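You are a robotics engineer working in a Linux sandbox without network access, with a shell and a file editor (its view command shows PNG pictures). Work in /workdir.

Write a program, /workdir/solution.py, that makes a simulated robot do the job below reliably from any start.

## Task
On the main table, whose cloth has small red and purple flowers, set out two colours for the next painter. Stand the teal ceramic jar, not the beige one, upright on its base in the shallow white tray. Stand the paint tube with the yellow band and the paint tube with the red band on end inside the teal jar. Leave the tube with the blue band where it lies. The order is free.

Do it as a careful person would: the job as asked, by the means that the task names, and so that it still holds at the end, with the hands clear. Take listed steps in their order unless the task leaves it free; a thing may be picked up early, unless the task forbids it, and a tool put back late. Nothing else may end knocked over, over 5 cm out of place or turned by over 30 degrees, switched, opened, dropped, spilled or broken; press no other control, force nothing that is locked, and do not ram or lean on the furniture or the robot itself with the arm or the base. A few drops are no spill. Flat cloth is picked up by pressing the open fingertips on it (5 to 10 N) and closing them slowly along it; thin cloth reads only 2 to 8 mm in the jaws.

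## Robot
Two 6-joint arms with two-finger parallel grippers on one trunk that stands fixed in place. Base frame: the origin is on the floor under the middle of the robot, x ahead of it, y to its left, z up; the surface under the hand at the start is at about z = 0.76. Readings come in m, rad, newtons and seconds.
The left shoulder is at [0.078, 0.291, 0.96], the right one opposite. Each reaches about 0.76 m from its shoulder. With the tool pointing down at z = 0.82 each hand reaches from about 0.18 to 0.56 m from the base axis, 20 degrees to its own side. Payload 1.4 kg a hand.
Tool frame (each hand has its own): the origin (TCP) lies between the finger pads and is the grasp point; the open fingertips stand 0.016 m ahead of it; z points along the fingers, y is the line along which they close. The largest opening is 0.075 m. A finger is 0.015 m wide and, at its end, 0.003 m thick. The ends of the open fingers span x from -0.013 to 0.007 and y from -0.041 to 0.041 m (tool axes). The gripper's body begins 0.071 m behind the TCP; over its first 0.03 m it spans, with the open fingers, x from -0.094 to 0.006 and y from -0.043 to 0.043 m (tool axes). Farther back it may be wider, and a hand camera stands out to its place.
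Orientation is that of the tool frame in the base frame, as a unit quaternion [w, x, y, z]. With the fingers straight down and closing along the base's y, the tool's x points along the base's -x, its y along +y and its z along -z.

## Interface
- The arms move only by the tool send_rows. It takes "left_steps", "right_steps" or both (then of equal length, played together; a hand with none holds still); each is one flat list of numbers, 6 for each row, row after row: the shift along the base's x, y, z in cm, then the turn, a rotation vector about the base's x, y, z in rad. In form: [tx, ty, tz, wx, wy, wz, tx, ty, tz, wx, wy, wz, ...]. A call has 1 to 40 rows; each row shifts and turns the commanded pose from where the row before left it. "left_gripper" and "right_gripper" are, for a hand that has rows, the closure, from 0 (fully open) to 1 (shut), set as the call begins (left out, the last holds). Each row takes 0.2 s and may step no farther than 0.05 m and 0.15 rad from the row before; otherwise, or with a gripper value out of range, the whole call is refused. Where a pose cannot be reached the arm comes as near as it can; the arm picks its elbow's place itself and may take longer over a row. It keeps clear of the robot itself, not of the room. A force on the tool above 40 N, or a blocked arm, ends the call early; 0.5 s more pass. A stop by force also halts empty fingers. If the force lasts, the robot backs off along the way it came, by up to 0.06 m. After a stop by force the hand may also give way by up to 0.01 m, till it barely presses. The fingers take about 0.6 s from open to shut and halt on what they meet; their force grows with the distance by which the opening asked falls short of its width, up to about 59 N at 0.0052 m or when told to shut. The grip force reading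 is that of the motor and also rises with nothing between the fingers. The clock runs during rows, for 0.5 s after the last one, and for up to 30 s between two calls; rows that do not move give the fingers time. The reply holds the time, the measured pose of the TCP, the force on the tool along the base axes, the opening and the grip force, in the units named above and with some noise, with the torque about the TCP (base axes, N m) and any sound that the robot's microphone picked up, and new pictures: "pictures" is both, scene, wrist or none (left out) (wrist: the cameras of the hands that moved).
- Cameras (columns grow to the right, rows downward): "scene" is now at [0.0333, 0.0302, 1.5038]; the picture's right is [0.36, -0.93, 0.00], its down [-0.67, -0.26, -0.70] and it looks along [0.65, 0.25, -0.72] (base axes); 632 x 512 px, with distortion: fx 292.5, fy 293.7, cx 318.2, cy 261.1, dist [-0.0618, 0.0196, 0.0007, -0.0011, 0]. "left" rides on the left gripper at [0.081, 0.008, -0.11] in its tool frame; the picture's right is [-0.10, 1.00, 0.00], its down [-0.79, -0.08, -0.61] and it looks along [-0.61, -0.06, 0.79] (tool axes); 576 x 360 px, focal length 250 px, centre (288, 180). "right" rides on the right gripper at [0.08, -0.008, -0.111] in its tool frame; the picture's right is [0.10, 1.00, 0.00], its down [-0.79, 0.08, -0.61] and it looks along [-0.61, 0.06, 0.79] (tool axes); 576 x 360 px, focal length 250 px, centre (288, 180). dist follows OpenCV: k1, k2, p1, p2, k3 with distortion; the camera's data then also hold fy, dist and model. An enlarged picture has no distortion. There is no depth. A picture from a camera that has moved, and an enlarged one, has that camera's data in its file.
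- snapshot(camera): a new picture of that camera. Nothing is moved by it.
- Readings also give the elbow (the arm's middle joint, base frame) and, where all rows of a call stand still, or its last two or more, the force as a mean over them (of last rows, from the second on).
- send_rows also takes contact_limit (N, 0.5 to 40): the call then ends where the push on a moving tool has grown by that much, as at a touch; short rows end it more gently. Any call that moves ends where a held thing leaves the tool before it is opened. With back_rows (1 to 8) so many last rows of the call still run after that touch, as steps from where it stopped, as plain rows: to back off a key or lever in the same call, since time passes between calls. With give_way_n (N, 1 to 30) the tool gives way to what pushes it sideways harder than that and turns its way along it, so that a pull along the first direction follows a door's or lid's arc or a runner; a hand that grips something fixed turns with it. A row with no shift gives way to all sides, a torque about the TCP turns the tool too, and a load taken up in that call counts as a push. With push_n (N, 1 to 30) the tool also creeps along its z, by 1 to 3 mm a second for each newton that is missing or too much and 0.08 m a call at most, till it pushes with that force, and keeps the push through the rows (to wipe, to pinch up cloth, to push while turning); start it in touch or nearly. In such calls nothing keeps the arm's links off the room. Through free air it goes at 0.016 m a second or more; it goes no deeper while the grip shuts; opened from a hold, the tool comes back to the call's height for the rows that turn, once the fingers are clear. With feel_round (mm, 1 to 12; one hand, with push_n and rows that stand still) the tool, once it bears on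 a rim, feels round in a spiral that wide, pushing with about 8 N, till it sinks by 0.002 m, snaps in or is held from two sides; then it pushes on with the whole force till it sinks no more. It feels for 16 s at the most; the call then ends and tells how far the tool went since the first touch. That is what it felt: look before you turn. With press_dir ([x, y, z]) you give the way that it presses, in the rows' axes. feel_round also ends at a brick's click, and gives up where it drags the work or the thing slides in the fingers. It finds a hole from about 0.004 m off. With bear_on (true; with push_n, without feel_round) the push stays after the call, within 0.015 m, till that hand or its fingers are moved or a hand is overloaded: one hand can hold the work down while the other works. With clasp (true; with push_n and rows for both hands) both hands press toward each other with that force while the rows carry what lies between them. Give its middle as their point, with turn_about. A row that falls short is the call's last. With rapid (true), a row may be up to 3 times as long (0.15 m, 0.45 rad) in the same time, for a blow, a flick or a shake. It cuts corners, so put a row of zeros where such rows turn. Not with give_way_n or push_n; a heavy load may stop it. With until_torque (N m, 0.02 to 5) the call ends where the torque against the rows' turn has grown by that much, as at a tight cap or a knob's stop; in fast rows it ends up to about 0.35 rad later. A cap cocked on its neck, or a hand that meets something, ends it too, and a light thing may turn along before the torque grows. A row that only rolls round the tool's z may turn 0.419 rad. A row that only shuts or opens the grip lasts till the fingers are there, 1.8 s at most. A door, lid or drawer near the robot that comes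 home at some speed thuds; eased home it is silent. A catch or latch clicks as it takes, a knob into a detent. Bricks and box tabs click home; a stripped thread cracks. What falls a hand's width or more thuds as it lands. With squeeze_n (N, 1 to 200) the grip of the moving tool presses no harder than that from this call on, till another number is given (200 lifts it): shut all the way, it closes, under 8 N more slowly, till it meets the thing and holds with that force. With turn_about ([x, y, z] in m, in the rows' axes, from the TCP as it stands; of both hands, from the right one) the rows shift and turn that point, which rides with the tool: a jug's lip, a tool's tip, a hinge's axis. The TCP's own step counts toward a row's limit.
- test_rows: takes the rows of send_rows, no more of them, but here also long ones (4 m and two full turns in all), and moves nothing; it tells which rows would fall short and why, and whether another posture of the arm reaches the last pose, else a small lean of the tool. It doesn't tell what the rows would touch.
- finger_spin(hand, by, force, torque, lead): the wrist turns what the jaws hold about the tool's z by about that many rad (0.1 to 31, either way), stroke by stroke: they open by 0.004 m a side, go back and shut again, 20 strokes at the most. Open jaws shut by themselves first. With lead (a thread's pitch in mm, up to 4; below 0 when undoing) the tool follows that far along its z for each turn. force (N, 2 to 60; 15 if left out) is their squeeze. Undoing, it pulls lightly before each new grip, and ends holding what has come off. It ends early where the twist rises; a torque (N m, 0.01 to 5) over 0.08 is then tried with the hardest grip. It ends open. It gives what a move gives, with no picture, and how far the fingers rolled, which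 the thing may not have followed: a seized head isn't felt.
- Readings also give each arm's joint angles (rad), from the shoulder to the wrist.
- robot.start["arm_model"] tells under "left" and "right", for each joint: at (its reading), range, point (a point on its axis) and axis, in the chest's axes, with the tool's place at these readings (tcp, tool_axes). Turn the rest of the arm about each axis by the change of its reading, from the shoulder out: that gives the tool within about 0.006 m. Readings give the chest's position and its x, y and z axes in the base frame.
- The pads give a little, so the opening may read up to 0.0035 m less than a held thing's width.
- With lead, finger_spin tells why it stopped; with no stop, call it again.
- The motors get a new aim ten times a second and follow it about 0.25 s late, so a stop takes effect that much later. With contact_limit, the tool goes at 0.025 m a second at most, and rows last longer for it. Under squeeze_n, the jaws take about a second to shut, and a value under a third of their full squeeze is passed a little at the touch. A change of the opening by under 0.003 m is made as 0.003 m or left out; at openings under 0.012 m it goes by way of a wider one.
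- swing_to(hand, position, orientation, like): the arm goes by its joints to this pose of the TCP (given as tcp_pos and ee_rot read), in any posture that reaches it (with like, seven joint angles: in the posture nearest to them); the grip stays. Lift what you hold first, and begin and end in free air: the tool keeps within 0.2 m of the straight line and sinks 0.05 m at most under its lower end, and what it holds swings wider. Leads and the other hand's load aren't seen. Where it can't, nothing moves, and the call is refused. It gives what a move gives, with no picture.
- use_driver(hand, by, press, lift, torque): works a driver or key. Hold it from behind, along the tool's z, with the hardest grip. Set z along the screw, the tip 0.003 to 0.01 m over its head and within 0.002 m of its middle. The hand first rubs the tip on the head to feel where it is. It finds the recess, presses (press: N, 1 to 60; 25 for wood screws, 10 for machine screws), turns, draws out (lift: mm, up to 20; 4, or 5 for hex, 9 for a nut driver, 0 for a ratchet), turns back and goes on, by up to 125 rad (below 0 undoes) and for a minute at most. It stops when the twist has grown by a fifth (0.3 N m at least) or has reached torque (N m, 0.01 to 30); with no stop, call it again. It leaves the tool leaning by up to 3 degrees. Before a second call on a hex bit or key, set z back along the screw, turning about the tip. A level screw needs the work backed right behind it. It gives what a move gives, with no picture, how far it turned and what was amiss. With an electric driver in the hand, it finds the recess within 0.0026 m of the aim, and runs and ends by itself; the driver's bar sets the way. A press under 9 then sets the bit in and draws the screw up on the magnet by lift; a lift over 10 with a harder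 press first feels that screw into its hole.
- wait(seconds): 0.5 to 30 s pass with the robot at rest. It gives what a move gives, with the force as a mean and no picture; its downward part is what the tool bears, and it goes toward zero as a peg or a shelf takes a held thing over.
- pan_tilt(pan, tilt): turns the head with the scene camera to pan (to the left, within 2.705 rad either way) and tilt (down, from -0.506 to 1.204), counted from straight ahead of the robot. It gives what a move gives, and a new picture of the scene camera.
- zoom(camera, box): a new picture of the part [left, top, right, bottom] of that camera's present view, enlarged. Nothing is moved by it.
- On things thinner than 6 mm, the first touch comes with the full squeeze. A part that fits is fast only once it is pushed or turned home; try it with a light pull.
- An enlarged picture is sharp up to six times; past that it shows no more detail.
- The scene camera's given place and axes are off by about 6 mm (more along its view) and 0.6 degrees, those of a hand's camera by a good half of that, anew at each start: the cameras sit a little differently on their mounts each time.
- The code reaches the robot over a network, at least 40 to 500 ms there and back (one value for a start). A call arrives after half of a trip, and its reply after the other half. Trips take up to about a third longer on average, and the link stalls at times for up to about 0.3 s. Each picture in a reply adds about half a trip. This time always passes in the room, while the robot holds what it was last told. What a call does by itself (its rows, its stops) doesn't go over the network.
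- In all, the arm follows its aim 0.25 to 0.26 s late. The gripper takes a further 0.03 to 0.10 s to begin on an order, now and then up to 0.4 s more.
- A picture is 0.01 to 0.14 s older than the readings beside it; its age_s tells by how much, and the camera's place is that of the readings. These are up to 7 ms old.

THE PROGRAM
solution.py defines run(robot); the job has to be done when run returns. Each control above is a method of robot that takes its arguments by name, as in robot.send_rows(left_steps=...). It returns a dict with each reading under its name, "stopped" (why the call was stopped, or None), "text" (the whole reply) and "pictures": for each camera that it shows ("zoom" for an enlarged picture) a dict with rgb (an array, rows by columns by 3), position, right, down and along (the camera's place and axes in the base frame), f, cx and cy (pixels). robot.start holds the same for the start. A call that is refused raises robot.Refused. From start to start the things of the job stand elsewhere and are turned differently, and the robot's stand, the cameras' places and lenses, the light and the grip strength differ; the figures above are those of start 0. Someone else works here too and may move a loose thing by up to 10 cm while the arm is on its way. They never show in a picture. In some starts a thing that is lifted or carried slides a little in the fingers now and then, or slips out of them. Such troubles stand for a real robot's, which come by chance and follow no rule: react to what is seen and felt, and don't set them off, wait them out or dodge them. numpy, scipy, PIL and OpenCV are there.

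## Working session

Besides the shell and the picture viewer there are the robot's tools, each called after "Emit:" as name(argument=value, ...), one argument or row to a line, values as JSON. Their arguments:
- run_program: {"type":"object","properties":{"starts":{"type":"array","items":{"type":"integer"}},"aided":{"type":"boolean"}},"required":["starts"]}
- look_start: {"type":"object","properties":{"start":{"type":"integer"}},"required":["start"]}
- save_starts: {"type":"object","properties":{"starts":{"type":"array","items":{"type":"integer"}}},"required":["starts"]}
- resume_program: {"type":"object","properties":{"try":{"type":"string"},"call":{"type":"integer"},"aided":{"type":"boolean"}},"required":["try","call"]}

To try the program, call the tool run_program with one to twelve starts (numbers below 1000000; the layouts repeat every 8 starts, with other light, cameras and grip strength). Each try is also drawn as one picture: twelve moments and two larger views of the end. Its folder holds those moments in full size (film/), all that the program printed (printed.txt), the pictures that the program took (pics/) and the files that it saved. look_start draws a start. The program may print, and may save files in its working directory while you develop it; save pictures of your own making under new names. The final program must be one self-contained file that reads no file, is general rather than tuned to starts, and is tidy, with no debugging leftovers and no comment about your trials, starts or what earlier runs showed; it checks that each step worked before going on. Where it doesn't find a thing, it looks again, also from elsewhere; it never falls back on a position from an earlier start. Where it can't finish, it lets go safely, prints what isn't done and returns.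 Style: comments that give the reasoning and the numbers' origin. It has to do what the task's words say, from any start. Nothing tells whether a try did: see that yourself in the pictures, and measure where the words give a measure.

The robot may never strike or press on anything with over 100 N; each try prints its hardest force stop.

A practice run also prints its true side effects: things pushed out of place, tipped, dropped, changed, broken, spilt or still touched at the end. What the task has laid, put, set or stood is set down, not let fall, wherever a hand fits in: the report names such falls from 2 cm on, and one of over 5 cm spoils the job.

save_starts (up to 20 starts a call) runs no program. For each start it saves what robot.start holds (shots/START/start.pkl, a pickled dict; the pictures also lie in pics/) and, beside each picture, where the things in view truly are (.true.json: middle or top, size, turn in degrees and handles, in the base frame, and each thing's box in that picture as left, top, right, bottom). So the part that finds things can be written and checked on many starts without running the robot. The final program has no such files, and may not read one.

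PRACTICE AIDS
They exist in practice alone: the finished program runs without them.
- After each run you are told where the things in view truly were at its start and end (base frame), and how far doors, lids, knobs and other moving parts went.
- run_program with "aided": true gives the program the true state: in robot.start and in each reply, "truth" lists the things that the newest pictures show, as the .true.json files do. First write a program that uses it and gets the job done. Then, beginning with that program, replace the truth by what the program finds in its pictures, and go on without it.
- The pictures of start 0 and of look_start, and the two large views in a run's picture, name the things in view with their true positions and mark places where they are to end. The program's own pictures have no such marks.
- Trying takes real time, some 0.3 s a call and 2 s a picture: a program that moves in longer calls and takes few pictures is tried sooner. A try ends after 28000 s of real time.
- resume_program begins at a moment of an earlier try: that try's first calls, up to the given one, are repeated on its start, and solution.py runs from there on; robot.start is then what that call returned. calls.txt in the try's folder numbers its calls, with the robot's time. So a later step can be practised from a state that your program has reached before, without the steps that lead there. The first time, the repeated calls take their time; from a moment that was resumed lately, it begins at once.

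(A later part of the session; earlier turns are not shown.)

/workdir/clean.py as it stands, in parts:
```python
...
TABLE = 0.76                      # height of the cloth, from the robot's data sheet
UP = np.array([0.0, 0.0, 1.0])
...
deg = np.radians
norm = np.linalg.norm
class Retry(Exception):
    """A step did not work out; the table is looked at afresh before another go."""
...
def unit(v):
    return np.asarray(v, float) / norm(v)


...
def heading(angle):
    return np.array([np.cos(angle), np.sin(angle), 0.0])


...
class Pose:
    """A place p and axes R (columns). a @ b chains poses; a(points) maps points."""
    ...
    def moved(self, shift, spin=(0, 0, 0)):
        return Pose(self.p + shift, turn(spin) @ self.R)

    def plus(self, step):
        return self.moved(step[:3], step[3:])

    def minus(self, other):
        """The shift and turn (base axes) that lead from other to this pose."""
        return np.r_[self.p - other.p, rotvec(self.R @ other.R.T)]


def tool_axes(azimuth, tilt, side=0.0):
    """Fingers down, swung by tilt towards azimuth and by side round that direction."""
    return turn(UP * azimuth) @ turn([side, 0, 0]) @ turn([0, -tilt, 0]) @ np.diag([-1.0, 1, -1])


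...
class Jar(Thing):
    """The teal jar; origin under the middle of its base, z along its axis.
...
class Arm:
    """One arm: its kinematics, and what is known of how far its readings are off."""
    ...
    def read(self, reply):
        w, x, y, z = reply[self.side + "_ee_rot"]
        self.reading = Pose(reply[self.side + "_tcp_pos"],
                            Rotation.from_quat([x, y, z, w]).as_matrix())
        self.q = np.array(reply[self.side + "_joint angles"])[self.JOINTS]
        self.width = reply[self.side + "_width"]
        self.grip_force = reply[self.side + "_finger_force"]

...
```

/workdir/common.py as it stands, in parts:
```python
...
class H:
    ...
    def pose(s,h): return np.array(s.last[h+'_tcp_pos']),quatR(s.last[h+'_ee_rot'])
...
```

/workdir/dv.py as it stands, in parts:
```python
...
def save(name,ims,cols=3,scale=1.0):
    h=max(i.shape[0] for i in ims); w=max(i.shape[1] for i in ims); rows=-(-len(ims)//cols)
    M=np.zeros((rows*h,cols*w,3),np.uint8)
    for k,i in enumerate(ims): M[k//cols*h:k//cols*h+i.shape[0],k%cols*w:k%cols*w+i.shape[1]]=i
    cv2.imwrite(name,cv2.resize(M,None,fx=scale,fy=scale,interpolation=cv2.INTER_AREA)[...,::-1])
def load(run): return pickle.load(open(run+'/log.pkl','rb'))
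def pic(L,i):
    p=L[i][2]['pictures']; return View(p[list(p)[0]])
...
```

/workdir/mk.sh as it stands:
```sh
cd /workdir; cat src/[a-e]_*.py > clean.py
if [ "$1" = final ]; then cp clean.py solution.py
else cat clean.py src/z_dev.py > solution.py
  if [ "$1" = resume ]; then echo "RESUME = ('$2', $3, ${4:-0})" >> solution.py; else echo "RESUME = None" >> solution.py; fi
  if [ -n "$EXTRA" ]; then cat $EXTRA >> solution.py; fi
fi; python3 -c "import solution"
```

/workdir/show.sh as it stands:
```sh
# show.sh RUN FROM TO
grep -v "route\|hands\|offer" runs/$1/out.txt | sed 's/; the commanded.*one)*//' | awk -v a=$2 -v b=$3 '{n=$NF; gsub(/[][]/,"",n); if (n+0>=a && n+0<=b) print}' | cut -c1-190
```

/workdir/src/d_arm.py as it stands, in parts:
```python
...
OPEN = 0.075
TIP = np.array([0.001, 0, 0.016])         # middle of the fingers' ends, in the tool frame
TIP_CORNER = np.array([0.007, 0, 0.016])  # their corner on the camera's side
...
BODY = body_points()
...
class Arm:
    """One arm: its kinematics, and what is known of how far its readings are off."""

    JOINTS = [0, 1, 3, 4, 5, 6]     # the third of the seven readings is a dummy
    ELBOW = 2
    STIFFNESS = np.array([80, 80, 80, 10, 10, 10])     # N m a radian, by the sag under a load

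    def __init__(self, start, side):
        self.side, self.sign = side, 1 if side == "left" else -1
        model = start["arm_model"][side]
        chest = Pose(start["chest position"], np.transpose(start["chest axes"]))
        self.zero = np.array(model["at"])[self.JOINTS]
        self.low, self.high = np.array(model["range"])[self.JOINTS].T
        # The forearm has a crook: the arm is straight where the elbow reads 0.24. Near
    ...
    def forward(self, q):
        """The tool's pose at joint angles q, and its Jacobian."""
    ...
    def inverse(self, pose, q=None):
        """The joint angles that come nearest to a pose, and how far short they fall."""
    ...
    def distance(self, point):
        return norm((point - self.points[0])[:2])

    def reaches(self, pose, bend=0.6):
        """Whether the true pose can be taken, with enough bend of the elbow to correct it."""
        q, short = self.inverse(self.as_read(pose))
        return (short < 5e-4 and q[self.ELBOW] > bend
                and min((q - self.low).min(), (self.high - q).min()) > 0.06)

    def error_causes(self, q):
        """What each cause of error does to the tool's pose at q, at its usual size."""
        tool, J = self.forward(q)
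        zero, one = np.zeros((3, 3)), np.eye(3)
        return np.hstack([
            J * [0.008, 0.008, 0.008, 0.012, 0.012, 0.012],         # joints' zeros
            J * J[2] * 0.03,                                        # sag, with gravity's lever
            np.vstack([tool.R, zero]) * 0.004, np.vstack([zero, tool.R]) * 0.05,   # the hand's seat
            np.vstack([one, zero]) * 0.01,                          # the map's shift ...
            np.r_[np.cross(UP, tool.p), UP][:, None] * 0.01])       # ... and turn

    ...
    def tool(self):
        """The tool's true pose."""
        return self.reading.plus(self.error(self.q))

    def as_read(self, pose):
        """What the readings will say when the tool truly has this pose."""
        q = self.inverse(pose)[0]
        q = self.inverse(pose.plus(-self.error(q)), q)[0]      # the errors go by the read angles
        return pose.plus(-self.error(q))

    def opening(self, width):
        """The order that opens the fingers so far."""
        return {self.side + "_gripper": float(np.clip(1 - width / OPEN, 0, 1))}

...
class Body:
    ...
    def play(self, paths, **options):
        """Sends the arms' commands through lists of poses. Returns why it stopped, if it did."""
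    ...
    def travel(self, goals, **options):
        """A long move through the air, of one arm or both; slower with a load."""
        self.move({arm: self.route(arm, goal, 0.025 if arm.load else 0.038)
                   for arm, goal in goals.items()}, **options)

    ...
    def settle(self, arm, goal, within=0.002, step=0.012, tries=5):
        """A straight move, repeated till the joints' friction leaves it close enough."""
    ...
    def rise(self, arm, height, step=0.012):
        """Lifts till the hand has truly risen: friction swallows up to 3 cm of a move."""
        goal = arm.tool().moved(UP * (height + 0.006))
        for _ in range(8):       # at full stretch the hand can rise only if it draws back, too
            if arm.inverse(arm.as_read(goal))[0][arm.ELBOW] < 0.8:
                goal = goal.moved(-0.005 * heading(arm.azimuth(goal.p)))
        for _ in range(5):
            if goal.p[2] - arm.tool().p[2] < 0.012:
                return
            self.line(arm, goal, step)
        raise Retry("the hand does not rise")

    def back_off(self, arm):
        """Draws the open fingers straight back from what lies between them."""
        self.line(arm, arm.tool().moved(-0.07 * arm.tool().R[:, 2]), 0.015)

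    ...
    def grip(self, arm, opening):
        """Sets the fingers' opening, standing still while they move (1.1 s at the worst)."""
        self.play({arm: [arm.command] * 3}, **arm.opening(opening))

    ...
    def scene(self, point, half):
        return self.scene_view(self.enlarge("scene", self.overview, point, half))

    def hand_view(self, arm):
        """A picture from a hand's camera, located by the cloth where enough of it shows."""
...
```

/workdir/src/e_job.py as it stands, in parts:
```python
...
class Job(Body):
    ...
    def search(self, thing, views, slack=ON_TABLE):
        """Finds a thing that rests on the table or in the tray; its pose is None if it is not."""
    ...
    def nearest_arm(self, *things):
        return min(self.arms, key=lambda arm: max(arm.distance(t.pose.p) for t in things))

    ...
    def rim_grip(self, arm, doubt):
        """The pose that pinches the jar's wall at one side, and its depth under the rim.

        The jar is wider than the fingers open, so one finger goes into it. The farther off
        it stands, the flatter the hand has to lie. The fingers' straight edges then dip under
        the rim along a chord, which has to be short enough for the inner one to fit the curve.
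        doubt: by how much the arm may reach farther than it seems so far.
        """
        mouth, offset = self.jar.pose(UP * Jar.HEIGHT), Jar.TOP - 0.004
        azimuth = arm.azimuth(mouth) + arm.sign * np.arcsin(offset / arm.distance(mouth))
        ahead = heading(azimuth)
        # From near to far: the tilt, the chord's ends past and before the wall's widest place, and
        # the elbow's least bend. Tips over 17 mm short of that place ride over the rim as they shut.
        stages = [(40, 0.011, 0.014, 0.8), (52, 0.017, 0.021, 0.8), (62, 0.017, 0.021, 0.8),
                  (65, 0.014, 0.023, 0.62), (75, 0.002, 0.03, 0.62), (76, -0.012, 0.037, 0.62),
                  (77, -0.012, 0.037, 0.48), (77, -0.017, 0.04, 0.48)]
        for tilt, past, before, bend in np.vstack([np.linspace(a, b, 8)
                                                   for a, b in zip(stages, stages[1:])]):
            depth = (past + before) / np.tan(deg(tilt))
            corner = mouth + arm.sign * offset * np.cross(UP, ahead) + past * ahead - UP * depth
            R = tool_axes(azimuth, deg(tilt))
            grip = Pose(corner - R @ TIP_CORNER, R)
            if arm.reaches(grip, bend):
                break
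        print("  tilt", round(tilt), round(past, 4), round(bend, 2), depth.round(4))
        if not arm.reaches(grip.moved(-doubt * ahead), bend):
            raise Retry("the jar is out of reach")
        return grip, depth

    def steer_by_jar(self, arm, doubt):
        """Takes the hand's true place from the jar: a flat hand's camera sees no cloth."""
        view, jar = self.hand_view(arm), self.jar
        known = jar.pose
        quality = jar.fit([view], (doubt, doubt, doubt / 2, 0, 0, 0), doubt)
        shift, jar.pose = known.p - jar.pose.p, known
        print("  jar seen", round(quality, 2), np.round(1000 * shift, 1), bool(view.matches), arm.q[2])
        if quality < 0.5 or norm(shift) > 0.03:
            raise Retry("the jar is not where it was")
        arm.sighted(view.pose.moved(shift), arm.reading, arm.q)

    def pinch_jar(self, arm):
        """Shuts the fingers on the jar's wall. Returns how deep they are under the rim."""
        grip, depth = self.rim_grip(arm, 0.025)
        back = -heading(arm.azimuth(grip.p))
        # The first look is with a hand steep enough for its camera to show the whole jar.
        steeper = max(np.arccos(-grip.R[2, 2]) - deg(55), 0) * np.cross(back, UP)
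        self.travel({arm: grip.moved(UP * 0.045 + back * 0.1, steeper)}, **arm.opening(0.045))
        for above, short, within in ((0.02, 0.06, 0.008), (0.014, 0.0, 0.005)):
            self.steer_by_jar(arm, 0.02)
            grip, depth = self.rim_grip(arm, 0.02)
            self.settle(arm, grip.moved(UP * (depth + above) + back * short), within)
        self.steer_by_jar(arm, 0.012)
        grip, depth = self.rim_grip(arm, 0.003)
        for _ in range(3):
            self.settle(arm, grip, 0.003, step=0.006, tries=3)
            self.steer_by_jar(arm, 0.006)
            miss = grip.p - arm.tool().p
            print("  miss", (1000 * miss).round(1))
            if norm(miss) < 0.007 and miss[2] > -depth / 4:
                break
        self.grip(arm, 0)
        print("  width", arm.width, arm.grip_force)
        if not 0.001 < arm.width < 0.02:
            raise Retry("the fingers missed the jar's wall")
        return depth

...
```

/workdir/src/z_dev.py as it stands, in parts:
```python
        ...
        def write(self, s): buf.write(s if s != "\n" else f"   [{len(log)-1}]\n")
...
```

```bash
cd /workdir && bash show.sh 085_start47 14 125; cat t48.py
```

```text
  mount left [ 6.8 -1.5 -8.9]   [15]
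  mount right [ 1.2  1.  -4.5]   [15]
  survey tea [774. 153. 826.] 27 0.82; whi [576. 154. 772.] 90 0.92; yel [509. -55. 769.] -175 0.97; red [ 508. -103.  769.] 178 0.97; blu [ 509. -152.  769.] 170 0.94;   [15]
  scene [-0.24 -0.52] 0.9949 4   [15]
  survey tea [774. 153. 826.] 34 0.81; whi [576. 154. 772.] 90 0.94; yel [509. -55. 769.] -175 0.97; red [ 508. -103.  769.] 178 0.96; blu [ 508. -152.  769.] 170 0.94;   [21]
  tilt 68 0.0106 0.62 0.0145   [21]
  jar seen 0.91 [-1.9  0.   1.6] True 1.222   [23]
  tilt 66 0.0123 0.62 0.0158   [23]
  jar seen 0.47 [ 52.6 -31.4   0.1] False 1.229   [25]
Setback: the jar is not where it was   [25]
  recover left None 0.0451 0.1 [0.7207 0.2002 0.9232]   [26]
  recover right None 0.075 0.1 [ 0.2527 -0.4715  0.9996]   [26]
  survey tea [832. 184. 826.] 5 0.81; whi [576. 154. 772.] 90 0.93; yel [509. -55. 769.] -175 0.97; red [ 508. -103.  769.] 178 0.96; blu [ 508. -152.  769.] 170 0.94;   [33]
  tilt 77 -0.012 0.54 0.006   [33]
  jar seen 0.9 [-5.4  1.2  2. ] True 0.956   [35]
  tilt 77 -0.0127 0.48 0.0057   [35]
  jar seen 0.97 [-15.9   9.   -2.4] False 1.23   [37]
  tilt 77 -0.017 0.48 0.0053   [37]
  jar seen 0.88 [1.7 1.5 0.6] False 0.435   [43]
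  tilt 77 -0.017 0.48 0.0053   [43]
Setback: the jar is out of reach   [43]
  recover left None 0.0451 0.1 [0.7984 0.2274 0.8898]   [44]
  recover right None 0.075 0.0 [ 0.2515 -0.4709  0.9994]   [44]
  survey tea [833. 183. 826.] 25 0.78; whi [576. 154. 772.] 90 0.93; yel [509. -55. 769.] -175 0.97; red [ 508. -103.  769.] 178 0.96; blu [ 508. -152.  769.] 170 0.94;   [51]
  tilt 77 -0.017 0.48 0.0053   [51]
  jar seen 0.84 [-4.9  1.2  2.1] True 0.948   [53]
  tilt 77 -0.017 0.48 0.0053   [53]
  jar seen 0.98 [-0.7  0.3 -0.1] False 1.15   [55]
  tilt 77 -0.017 0.48 0.0053   [55]
  jar seen 0.9 [-0.6 -2.3  0.2] False 0.431   [61]
  tilt 77 -0.017 0.48 0.0053   [61]
Setback: the jar is out of reach   [61]
  recover left None 0.0451 0.2 [0.7984 0.2232 0.8896]   [62]
  recover right None 0.075 0.1 [ 0.2513 -0.4707  0.9993]   [62]
  survey tea [833. 183. 826.] 31 0.81; whi [576. 154. 772.] 90 0.94; yel [509. -55. 769.] -175 0.97; red [ 508. -103.  769.] 178 0.96; blu [ 508. -152.  769.] 170 0.96;   [70]
  tilt 77 -0.017 0.48 0.0053   [70]
  jar seen 0.85 [-5.9  0.9  2.1] True 0.941   [72]
  tilt 77 -0.017 0.48 0.0053   [72]
  jar seen 0.98 [-2.8  1.7 -0.3] False 1.15   [74]
  tilt 77 -0.017 0.48 0.0053   [74]
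  jar seen 0.9 [0.6 0.4 0.8] False 0.428   [80]
  tilt 77 -0.017 0.48 0.0053   [80]
Setback: the jar is out of reach   [80]
  recover left None 0.0451 0.2 [0.7976 0.2263 0.8896]   [81]
  recover right None 0.075 0.1 [ 0.2511 -0.4705  0.9995]   [81]
  survey tea [835. 183. 826.] 27 0.80; whi [576. 154. 772.] 90 0.92; yel [509. -55. 769.] -175 0.97; red [ 508. -103.  769.] 178 0.97; blu [ 508. -152.  769.] 170 0.94;   [88]
  tilt 77 -0.017 0.48 0.0053   [88]
  jar seen 0.87 [-5.5  1.1  1.9] True 0.918   [90]
  tilt 77 -0.017 0.48 0.0053   [90]
  jar seen 0.98 [-2.5  1.5 -0.6] False 1.138   [92]
  tilt 77 -0.017 0.48 0.0053   [92]
  jar seen 0.91 [ 0.9 -0.1  0.6] False 0.403   [98]
  tilt 77 -0.017 0.48 0.0053   [98]
Setback: the jar is out of reach   [98]
  recover left None 0.0451 0.1 [0.7996 0.2255 0.8895]   [99]
  recover right None 0.075 0.1 [ 0.2512 -0.47    0.9997]   [99]
  survey whi [576. 154. 772.] 90 0.91; yel [509. -55. 769.] -175 0.97; red [ 509. -103.  769.] 178 0.96; blu [ 508. -152.  769.] 170 0.94;   [106]
Setback: the teal jar is not to be seen   [120]
  recover left None 0.0451 0.1 [0.2503 0.4688 0.9985]   [121]
  recover right None 0.075 0.1 [ 0.2479 -0.4664  0.9937]   [121]
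  survey whi [576. 154. 772.] 90 0.92; yel [509. -55. 769.] -175 0.97; red [ 509. -103.  769.] 178 0.96; blu [ 508. -152.  769.] 170 0.94;   [125]
from dv import *
import sys
L=load('runs/'+sys.argv[1]); a,b=int(sys.argv[2]),int(sys.argv[3]); side=sys.argv[4]; ims=[]
for i in range(a,b+1):
    n,kw,r=L[i]
    if side+'_tcp_pos' in r and n in('send_rows','wait'): print(i,n,len(kw.get(side+'_steps',[]))//6,np.array(r[side+'_tcp_pos']),r[side+'_force'],r[side+'_width'],r[side+'_finger_force'],r['stopped'])
    if n in('snapshot','zoom'): ims.append(pic(L,i).rgb); print(i,n,kw)
if ims: save('m.png',ims[:9],3,0.9)
```

View /workdir/runs/085_start47/film.png

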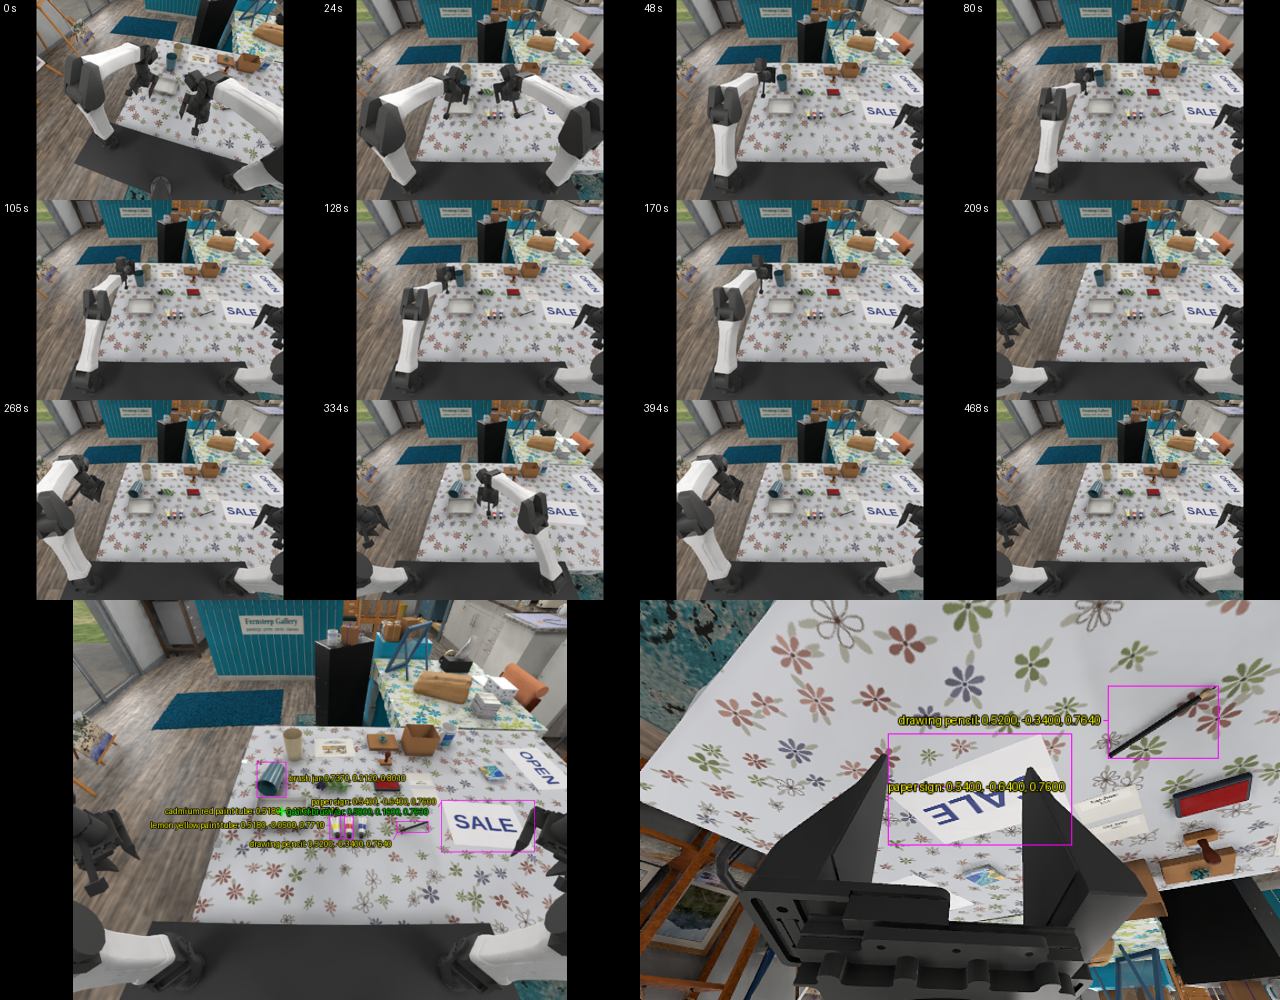

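```bash
cd /workdir && python3 - <<'E'
from dv import *
L=load('runs/085_start47')
ims=[pic(L,i).rgb for i in (37,43,61,80,98)]
save('m.png',ims,3,1.0)
for i in list(range(36,47))+list(range(91,101)):
    n,kw,r=L[i]
    if 'left_tcp_pos' in r and n in('send_rows','wait'):
        w,x,y,z=r['left_ee_rot']; R=Rotation.from_quat([x,y,z,w]).as_matrix()
        print(i,n,len(kw.get('left_steps',[]))//6,np.array(r['left_tcp_pos']),round(np.degrees(np.arccos(-R[2,2])),1),r['left_joint angles'],r['left_force'],r['stopped'])
E
```

```text
36 send_rows 13 [0.7542 0.2317 0.9302] 78.9 [0.103, 0.956, 0.0, 1.23, -0.422, 1.604, 0.035] [0.3, 1.1, 1.4] None
38 send_rows 14 [0.8131 0.2195 0.9021] 77.5 [0.113, 1.403, 0.0, 0.436, -0.051, 1.609, 0.037] [-4.2, 0.8, 2.5] None
39 send_rows 8 [0.8141 0.2192 0.9017] 77.5 [0.113, 1.424, 0.0, 0.393, -0.028, 1.609, 0.037] [3.5, 0.2, 1.5] None
40 send_rows 8 [0.8133 0.22   0.9003] 76.9 [0.112, 1.426, 0.0, 0.384, -0.012, 1.609, 0.037] [-3.4, 0.3, 2.5] None
41 send_rows 8 [0.8139 0.2198 0.9002] 77.8 [0.112, 1.412, 0.0, 0.426, -0.052, 1.609, 0.037] [7.0, 0.0, 2.9] None
42 send_rows 8 [0.8131 0.2198 0.8998] 77.4 [0.113, 1.407, 0.0, 0.435, -0.051, 1.609, 0.037] [2.6, -0.1, 3.3] None
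44 wait 0 [0.813  0.2198 0.8998] 77.3 [0.113, 1.407, 0.0, 0.436, -0.051, 1.609, 0.037] [2.0, -0.4, 3.5] None
45 send_rows 11 [0.767  0.227  0.9064] 67.3 [0.112, 1.112, 0.0, 0.846, 0.009, 1.613, 0.031] [6.2, -0.6, -1.5] None
46 send_rows 10 [0.7791 0.2244 0.9645] 75.2 [0.113, 1.061, 0.0, 0.831, -0.063, 1.613, 0.03] [-0.2, 0.2, -1.2] None
91 send_rows 15 [0.7649 0.2246 0.9319] 79.3 [0.113, 1.004, 0.0, 1.138, -0.382, 1.609, 0.035] [-5.1, 1.2, 1.8] None
93 send_rows 12 [0.8149 0.2192 0.9019] 78.4 [0.113, 1.412, 0.0, 0.431, -0.07, 1.611, 0.038] [-9.4, 0.7, 2.1] None
94 send_rows 8 [0.8158 0.221  0.9014] 78.2 [0.11, 1.431, 0.0, 0.394, -0.047, 1.607, 0.037] [6.4, -1.0, 2.8] None
95 send_rows 8 [0.8135 0.2204 0.8998] 77.5 [0.112, 1.41, 0.0, 0.431, -0.051, 1.607, 0.038] [4.6, 0.3, 4.1] None
96 send_rows 8 [0.8125 0.2209 0.8985] 76.3 [0.11, 1.428, 0.0, 0.382, 0.0, 1.607, 0.038] [-7.5, 1.4, 6.4] None
97 send_rows 8 [0.8134 0.2207 0.898 ] 77.1 [0.11, 1.422, 0.0, 0.403, -0.028, 1.606, 0.035] [-5.1, 0.8, 7.5] None
99 wait 0 [0.8134 0.2207 0.8981] 77.1 [0.11, 1.422, 0.0, 0.401, -0.026, 1.606, 0.035] [-5.5, 0.2, 6.8] None
100 send_rows 11 [0.7563 0.2287 0.8683] 62.1 [0.108, 1.147, 0.0, 0.859, 0.051, 1.606, 0.026] [7.7, -1.1, -2.8] None
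```

View /workdir/m.png

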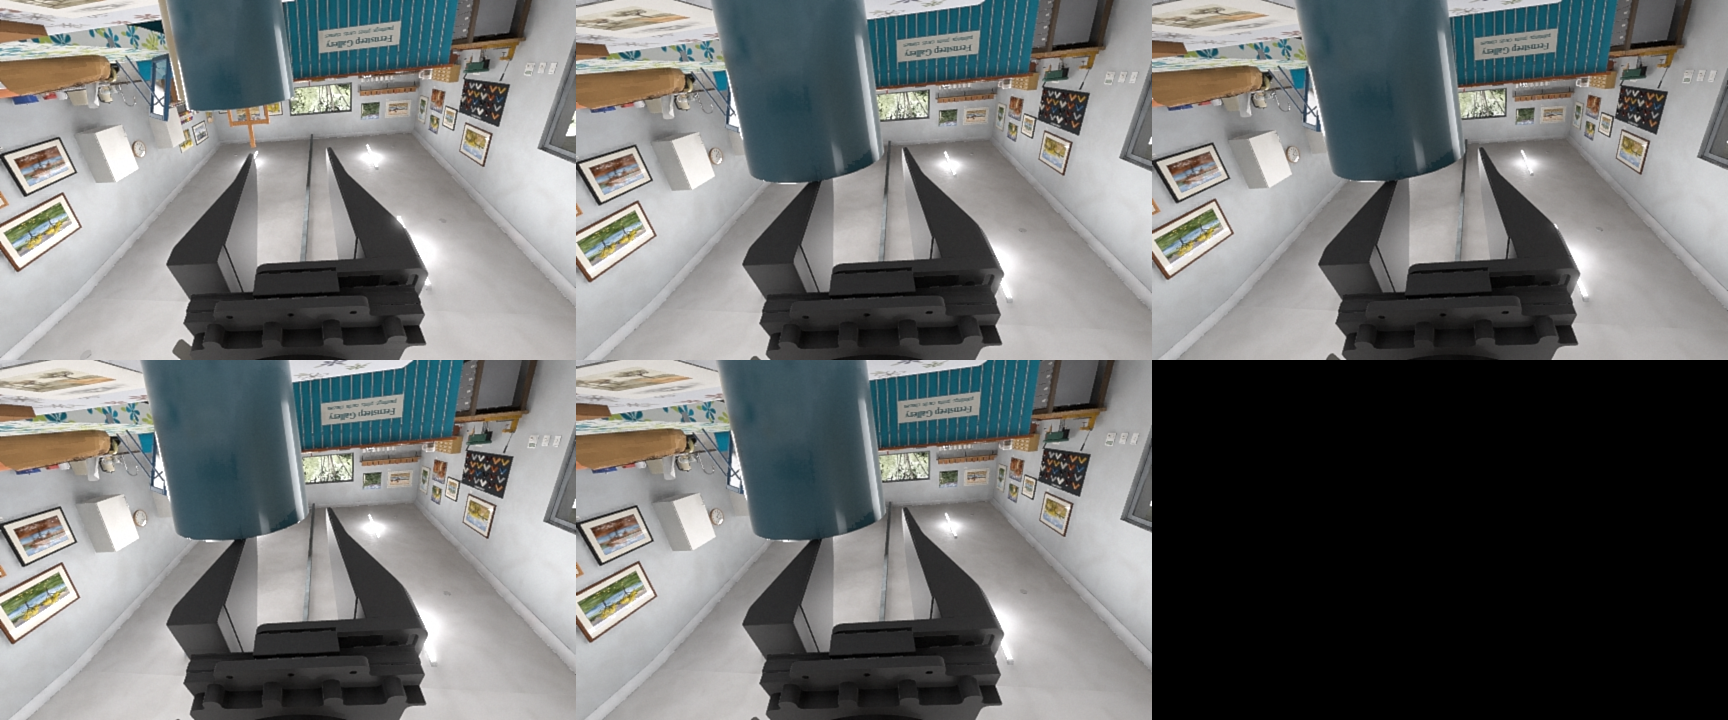

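```bash
cd /workdir && python3 - <<'E'
import glob,re,numpy as np
n=0
for d in sorted(glob.glob('runs/0*/out.txt')):
    t=open(d).read()
    L=t.split('\n'); last=None
    if 'jar seen' in t: n+=1
    pend=False
    for l in L:
        m=re.search(r'survey tea \[ *(\S+?)\. +(\S+?)\.',l)
        if m:
            p=np.array([float(m[1]),float(m[2])])
            if pend and last is not None and np.linalg.norm(p-last)>15:
                s=np.array([78,291]); print(d[5:-8],last,p-last,round(np.linalg.norm(p-last)),'dD',round(np.linalg.norm(p-s)-np.linalg.norm(last-s)))
            last=p; pend=False
        if 'Setback: the jar is not where' in l: pend=True
print(n)
E
python3 - <<'E'
from dv import *
L=load('runs/085_start47'); a=Arm(L[0][2],'left')
print(a.points); print(a.axes); print(a.home.p, a.zero, a.low, a.high)
E
```

```text
047_start8 [604. 161.] [ 1. 32.] 32 dD -6
070_start13 [771. 191.] [52. 52.] 74 dD 46
071_start13 [771. 191.] [52. 52.] 74 dD 46
074_start13 [771. 191.] [52. 52.] 74 dD 46
075_start13 [771. 191.] [52. 52.] 74 dD 46
078_start24 [782. 171.] [-72. -19.] 74 dD -67
078_start30 [781. 157.] [-17.  81.] 83 dD -28
084_start39 [781. 157.] [-44.  55.] 70 dD -52
084_start41 [774. 203.] [-49. -38.] 62 dD -42
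084_start46 [770. 159.] [-55.  54.] 77 dD -63
085_start47 [774. 153.] [58. 31.] 66 dD 52
77
[[0.0601 0.3    0.919 ]
 [0.0794 0.2948 0.9599]
 [0.1322 0.2805 1.2182]
 [0.3753 0.215  1.2037]
 [0.4136 0.2047 1.1299]
 [0.3756 0.2148 1.0944]]
[[ 0.      0.     -1.    ]
 [ 0.2604  0.9655  0.    ]
 [ 0.2604  0.9655  0.    ]
 [ 0.2604  0.9655  0.    ]
 [ 0.9655 -0.2604  0.0029]
 [-0.002   0.0036  1.    ]]
[0.3318 0.2143 0.9634] [0.2634 0.2084 1.6598 1.2704 1.5678 0.2642] [-2.5831 -1.5359  0.4    -1.5359  0.0349 -2.0595] [3.0194 2.0595 3.0543 1.5359 3.1067 2.0595]
```

```bash
cd /workdir && python3 - <<'E'
from dv import *
L=load('runs/085_start47'); a=Arm(L[0][2],'left')
for z in (0.886,0.876):
  for bend in (0.62,0.48,0.35):
    a.low[2]=0.26; out=[]
    for tilt in (66,72,77,80,83,86,90,94):
        lo,hi=0.65,0.85
        for _ in range(14):
            D=(lo+hi)/2; R=tool_axes(-0.14,deg(tilt)); p=Pose(np.r_[(a.points[0]+D*heading(-0.14))[:2],z]-R@TIP_CORNER,R)
            if a.reaches(p,bend): lo=D
            else: hi=D
        out.append(f"{tilt}:{lo*1000:.0f}/{(p(BODY)[:,2].min()-TABLE)*1000:.0f}")
    print(z,bend,' '.join(out))
E
grep -n "0.4\b" src/d_arm.py; sed -n '/def pinch_jar/,/def see_held_jar/p' src/e_job.py | head -5
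```

```text
0.886 0.62 66:734/92 72:752/77 77:764/66 80:770/59 83:775/52 86:779/46 90:783/38 94:784/28
0.886 0.48 66:740/92 72:758/77 77:770/66 80:776/59 83:781/52 86:785/46 90:788/38 94:790/28
0.886 0.35 66:743/92 72:761/77 77:773/66 80:778/59 83:783/52 86:787/46 90:791/38 94:793/28
0.876 0.62 66:736/82 72:753/67 77:765/56 80:770/49 83:775/42 86:779/36 90:782/28 94:784/18
0.876 0.48 66:741/82 72:759/67 77:770/56 80:776/49 83:781/42 86:784/36 90:788/28 94:789/18
0.876 0.35 66:744/82 72:762/67 77:773/56 80:779/49 83:784/42 86:787/36 90:791/28 94:792/18
23:    boxes = (((-0.094, -0.043, -0.101), (0.006, 0.043, -0.071)),
53:        self.low[self.ELBOW] = 0.4
90:            q = np.array([self.zero[0] + swing, 0.7, 1.4, 0.4, 1.57, 0.0])
121:            np.vstack([tool.R, zero]) * 0.004, np.vstack([zero, tool.R]) * 0.05,   # the hand's seat
194:                (crop < 0.6 * dark + 0.4 * light).astype(np.uint8))
199:        far = np.linalg.lstsq(np.c_[-rays[0], rays[1]], [0, OPEN + 0.004, 0], rcond=None)[0]
    def pinch_jar(self, arm):
        """Shuts the fingers on the jar's wall. Returns how deep they are under the rim."""
        grip, depth = self.rim_grip(arm, 0.025)
        back = -heading(arm.azimuth(grip.p))
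        # The first look is with a hand steep enough for its camera to show the whole jar.
```

```bash
cd /workdir && python3 - <<'E'
def sub(path, old, new):
    s=open(path).read(); assert s.count(old)==1,(path,old[:60],s.count(old)); open(path,'w').write(s.replace(old,new))
J='src/e_job.py'; A='src/d_arm.py'
sub(A,'''        goal = arm.tool().moved(UP * (height + 0.006))
        for _ in range(8):       # at full stretch the hand can rise only if it draws back, too
            if arm.inverse(arm.as_read(goal))[0][arm.ELBOW] < 0.8:
                goal = goal.moved(-0.005 * heading(arm.azimuth(goal.p)))
''','''        goal = arm.tool().moved(UP * (height + 0.006))
        # A stretched arm rises stiff, from the shoulder: if its elbow gave, the hand would dip.
        if arm.inverse(arm.as_read(goal))[0][arm.ELBOW] < 0.8:
            q, lever = arm.q.copy(), arm.forward(arm.q)[1][2, arm.SHOULDER]
            q[arm.SHOULDER] += (height + 0.006) / lever
            goal = arm.forward(q)[0].plus(arm.tool().minus(arm.forward(arm.q)[0]))
''')
sub(A,'    ELBOW = 2\n','    SHOULDER, ELBOW = 1, 2\n')
sub(A,'''    def error_causes(self, q):''','''    def within_reach(self, pose):
        """The pose, drawn back by up to 4 cm if the arm would have to stretch too far for it."""
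        for back in np.arange(0, 0.041, 0.001):
            nearer = pose.moved(-back * heading(self.azimuth(pose.p)))
            if self.reaches(nearer, 0.5):
                break
        return nearer

    def error_causes(self, q):''')
E
cat > x_flank.py <<'E'

SHORT=0.023; SQ=20
def flank_grip(self, arm, short=SHORT):
    middle = self.jar.pose(UP * (Jar.HEIGHT - 0.012))
    azimuth = arm.azimuth(middle)
    R = tool_axes(azimuth, deg(85))
    return arm.within_reach(Pose(middle - short * heading(azimuth) - R @ TIP, R))
def move_jar(self):
    jar, arm = self.jar, self.nearest_arm(self.jar, self.tray)
    back = -heading(arm.azimuth(jar.pose.p))
    g = flank_grip(self, arm)
    self.travel({arm: Pose(g.p + UP * 0.06 + back * 0.11, tool_axes(arm.azimuth(g.p), deg(55)))}, **arm.opening(OPEN))
    self.steer_by_jar(arm, 0.02)
    self.settle(arm, flank_grip(self, arm, 0.075).moved(UP*0.02), 0.008)
    self.steer_by_jar(arm, 0.02)
    self.settle(arm, flank_grip(self, arm, 0.04), 0.005)
    for _ in range(3):
        self.steer_by_jar(arm, 0.01)
        g = flank_grip(self, arm)
        print("miss", (1000*(g.p-arm.tool().p)).round(1), (1000*(jar.pose.p-arm.tool()(TIP))).round(1), arm.q[2])
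        if norm(g.p-arm.tool().p)<0.003: break
        self.settle(arm, g, 0.002, step=0.005, tries=3)
    self.hand_view(arm)
    self.play({arm: [arm.command] * 6}, **arm.opening(0), squeeze_n=SQ)
    print("width", arm.width, arm.grip_force)
    self.hand_view(arm); self.scene(jar.pose.p, 0.15)
    start = arm.tool(); way = back*0.04
    for shift, lift in ((0.015 * unit(way), 0.008), (way, 0.008), (way, 0.002)):
        self.settle(arm, start.moved(shift + UP * lift), 0.003, step=0.005, tries=3)
        print("width", arm.width, arm.grip_force, (1000*(arm.tool().p-start.p)).round())
        self.hand_view(arm); self.scene(jar.pose.p, 0.15)
    self.grip(arm, OPEN)
    self.hand_view(arm)
    self.back_off(arm)
    raise SystemError("stop")
Job.move_jar = move_jar
E
EXTRA=x_flank.py bash mk.sh resume 085_start47 29 1; sed -n 26,34p runs/085_start47/calls.txt
```

```text
26 53.6 s wait
27 56.5 s send_rows
28 57.9 s send_rows
29 64.2 s send_rows
30 64.3 s zoom
31 64.4 s zoom
32 64.6 s zoom
33 64.7 s zoom
34 74.0 s send_rows
```

Emit:
resume_program(
  try="085_start47",
  call=29,
)

```text
start 47: the program ran to its end; ended at 125 s after 39 calls; force stops 0; side effects: none; picture: runs/086_start47/film.png
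truly, at the start (base frame, m): brush jar middle [0.78, 0.16, 0.825], turned 90.0 degrees; white paint tray top [0.58, 0.16, 0.763], turned 90.0 degrees; lemon yellow paint tube middle [0.518, -0.05, 0.771], turned -174.0 degrees; brush jar top [0.78, 0.16, 0.764], turned 90.0 degrees; cadmium red paint tube middle [0.518, -0.1, 0.771], turned 178.0 degrees; paint tray middle [0.58, 0.16, 0.772], turned 90.0 degrees; ultramarine paint tube middle [0.518, -0.15, 0.771], turned 170.0 degrees; drawing pencil middle [0.52, -0.34, 0.764], turned 110.0 degrees
truly, at the end (base frame, m): brush jar middle [0.855, 0.182, 0.825], turned 95.0 degrees; white paint tray top [0.58, 0.16, 0.763], turned 90.0 degrees; lemon yellow paint tube middle [0.518, -0.05, 0.771], turned -174.0 degrees; cadmium red paint tube middle [0.518, -0.1, 0.771], turned 178.0 degrees; paint tray middle [0.58, 0.16, 0.772], turned 90.0 degrees; brush jar middle [0.93, 0.136, 0.825], turned 86.0 degrees; silk flower sprig middle [0.72, -0.05, 0.78], turned 100.0 degrees; drawing pencil middle [0.52, -0.34, 0.764], turned 110.0 degrees; paper sign middle [0.54, -0.64, 0.76], its own corners [[0.658, -0.501, 0.76], [0.448, -0.483, 0.76], [0.422, -0.779, 0.76], [0.632, -0.797, 0.76]], 100% lying open; ultramarine paint tube middle [0.518, -0.15, 0.771], turned 170.0 degrees; smudged mount middle [1.0, -0.06, 0.761], turned 93.0 degrees
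miss [10.1 -2.6 -5.6] [  32.8   -6.  -124.9] 0.96   [39]
miss [ 5.4 -3.1  1.6] [  28.2   -6.6 -117.3] 0.82   [43]
miss [ 2.8 -1.6  1.6] [  25.6   -5.  -117.4] 0.747   [46]
width 0.0 23.1   [50]
width 0.0 22.8 [-19.   1.  -8.]   [55]
width 0.0 22.8 [-38.   5.  22.]   [60]
width 0.0 22.8 [-40.   6.   5.]   [63]
SystemError('stop')   [68]
```

```bash
cd /workdir && python3 t48.py 086_start47 42 66 left
```

```text
42 send_rows 2 [0.8033 0.1867 0.8947] [-0.2, 0.4, 2.5] 0.075 0.1 None
43 snapshot {'camera': 'left'}
44 send_rows 8 [0.8081 0.1851 0.8961] [-11.2, 2.9, 1.8] 0.075 0.0 None
45 send_rows 6 [0.8086 0.1839 0.8958] [-9.8, 2.5, 1.6] 0.075 0.0 None
46 snapshot {'camera': 'left'}
47 send_rows 6 [0.8109 0.1831 0.8967] [-10.6, 3.1, 1.2] 0.075 0.0 None
48 send_rows 6 [0.8123 0.1827 0.8977] [-0.6, 0.9, 1.3] 0.075 0.0 None
49 snapshot {'camera': 'left'}
50 send_rows 6 [0.8122 0.1816 0.8983] [-1.3, 1.1, 1.5] 0.0 23.1 None
51 snapshot {'camera': 'left'}
52 zoom {'camera': 'scene', 'box': [213, 173, 318, 258]}
53 send_rows 7 [0.7945 0.1824 0.888 ] [12.9, -1.7, -3.7] 0.0 23.0 None
54 send_rows 5 [0.7921 0.1831 0.8866] [7.8, -1.7, -4.4] 0.0 22.6 None
55 send_rows 5 [0.7914 0.1838 0.8887] [3.0, -0.5, -3.4] 0.0 22.8 None
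56 snapshot {'camera': 'left'}
57 zoom {'camera': 'scene', 'box': [213, 173, 318, 258]}
58 send_rows 10 [0.772  0.1883 0.9244] [7.5, -1.5, -2.2] 0.0 22.8 None
59 send_rows 5 [0.7713 0.1891 0.9211] [-0.1, -0.3, -0.1] 0.0 22.3 None
60 send_rows 5 [0.7708 0.1896 0.9182] [0.9, -0.4, 0.7] 0.0 22.8 None
61 snapshot {'camera': 'left'}
62 zoom {'camera': 'scene', 'box': [213, 173, 318, 258]}
63 send_rows 8 [0.769  0.1904 0.9003] [0.6, -0.2, 2.3] 0.0 22.8 None
64 snapshot {'camera': 'left'}
65 zoom {'camera': 'scene', 'box': [213, 173, 318, 258]}
66 send_rows 3 [0.769  0.1909 0.8982] [-2.4, 0.8, 2.3] 0.075 0.1 None
```

View /workdir/m.png

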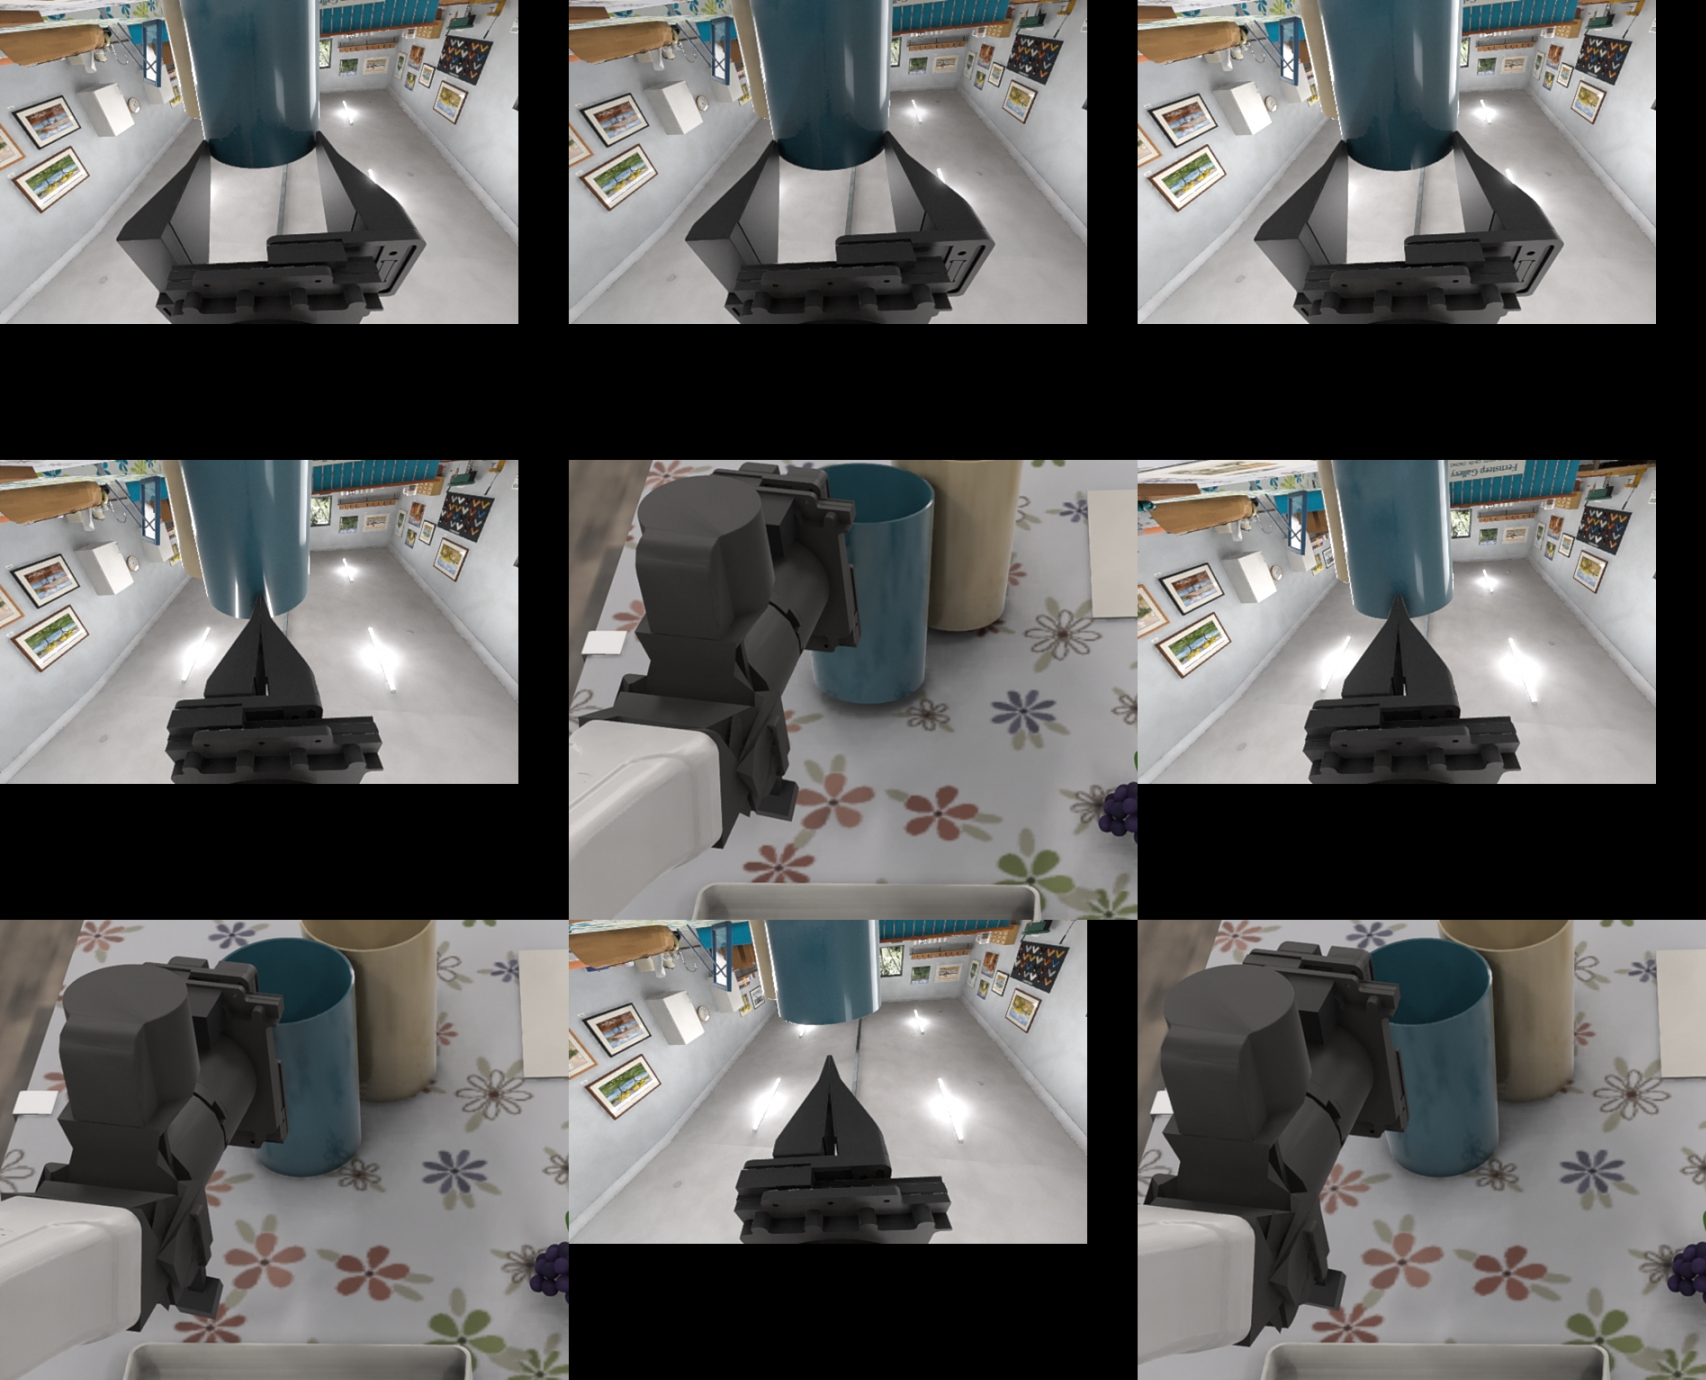

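```bash
cd /workdir && python3 - <<'E'
def sub(path, old, new):
    s=open(path).read(); assert s.count(old)==1,(path,old[:60],s.count(old)); open(path,'w').write(s.replace(old,new))
J='src/e_job.py'; A='src/d_arm.py'
s=open(J).read(); a=s.index('        mouth, offset = self.jar.pose(UP * Jar.HEIGHT), Jar.TOP'); b=s.index('    def steer_by_jar')
s=s[:a]+'''        mouth, offset = self.jar.pose(UP * Jar.HEIGHT), Jar.TOP - 0.004
        tangent = arm.azimuth(mouth) + arm.sign * np.arcsin(offset / arm.distance(mouth))
        # From near to far: the hand's tilt and outward yaw, the chord's ends past and before
        # the place where the wall runs along the fingers, and the elbow's least bend. Tips that
        # stay farther short of that place than the last stage's ride over the rim as they shut.
        stages = [(40, 0, 0.011, 0.014, 0.8), (52, 0, 0.017, 0.021, 0.8), (62, 0, 0.017, 0.021, 0.8),
                  (65, 0, 0.014, 0.023, 0.62), (71, 10, 0.007, 0.027, 0.62),
                  (77, 10, -0.003, 0.033, 0.62), (78, 10, -0.008, 0.036, 0.5),
                  (80, 10, -0.013, 0.039, 0.5)]
        for tilt, yaw, past, before, bend in np.vstack([np.linspace(a, b, 8)
                                                        for a, b in zip(stages, stages[1:])]):
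            azimuth, depth = tangent + arm.sign * deg(yaw), (past + before) / np.tan(deg(tilt))
            ahead, R = heading(azimuth), tool_axes(azimuth, deg(tilt))
            corner = mouth + arm.sign * offset * np.cross(UP, ahead) + past * ahead - UP * depth
            grip = Pose(corner - R @ TIP_CORNER, R)
            if arm.reaches(grip, bend):
                break
        nearer = arm.within_reach(grip)
        print("  tilt", round(tilt), round(past, 4), round(bend, 2), depth.round(4), norm(nearer.p - grip.p).round(3))
        if norm(nearer.p - grip.p) > doubt:
            raise Retry("the jar is out of reach")
        return nearer, depth

'''+s[b:]
open(J,'w').write(s)
sub(J,'grip, depth = self.rim_grip(arm, 0.003)','grip, depth = self.rim_grip(arm, 0.008)')
sub(J,'self.rim_grip(arm, 0.025)','self.rim_grip(arm, 0.03)')
sub(J,'grip, depth = self.rim_grip(arm, 0.02)','grip, depth = self.rim_grip(arm, 0.025)')
E
cat > x_drag.py <<'E'

_dj = Job.drag_jar
def drag_jar(self, arm, way):
    self.hand_view(arm)
    _st = self.settle
    start = arm.tool()
    def settle(*a, **k):
        r=_st(*a, **k); print("drag", arm.width, (1000*(arm.tool().p-start.p)).round(), arm.q[2]); self.hand_view(arm); return r
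    self.settle = settle
    _dj(self, arm, way)
    raise SystemError("stop")
Job.drag_jar = drag_jar
E
EXTRA=x_drag.py bash mk.sh resume 085_start47 29 1
```

```text
(no output)
```

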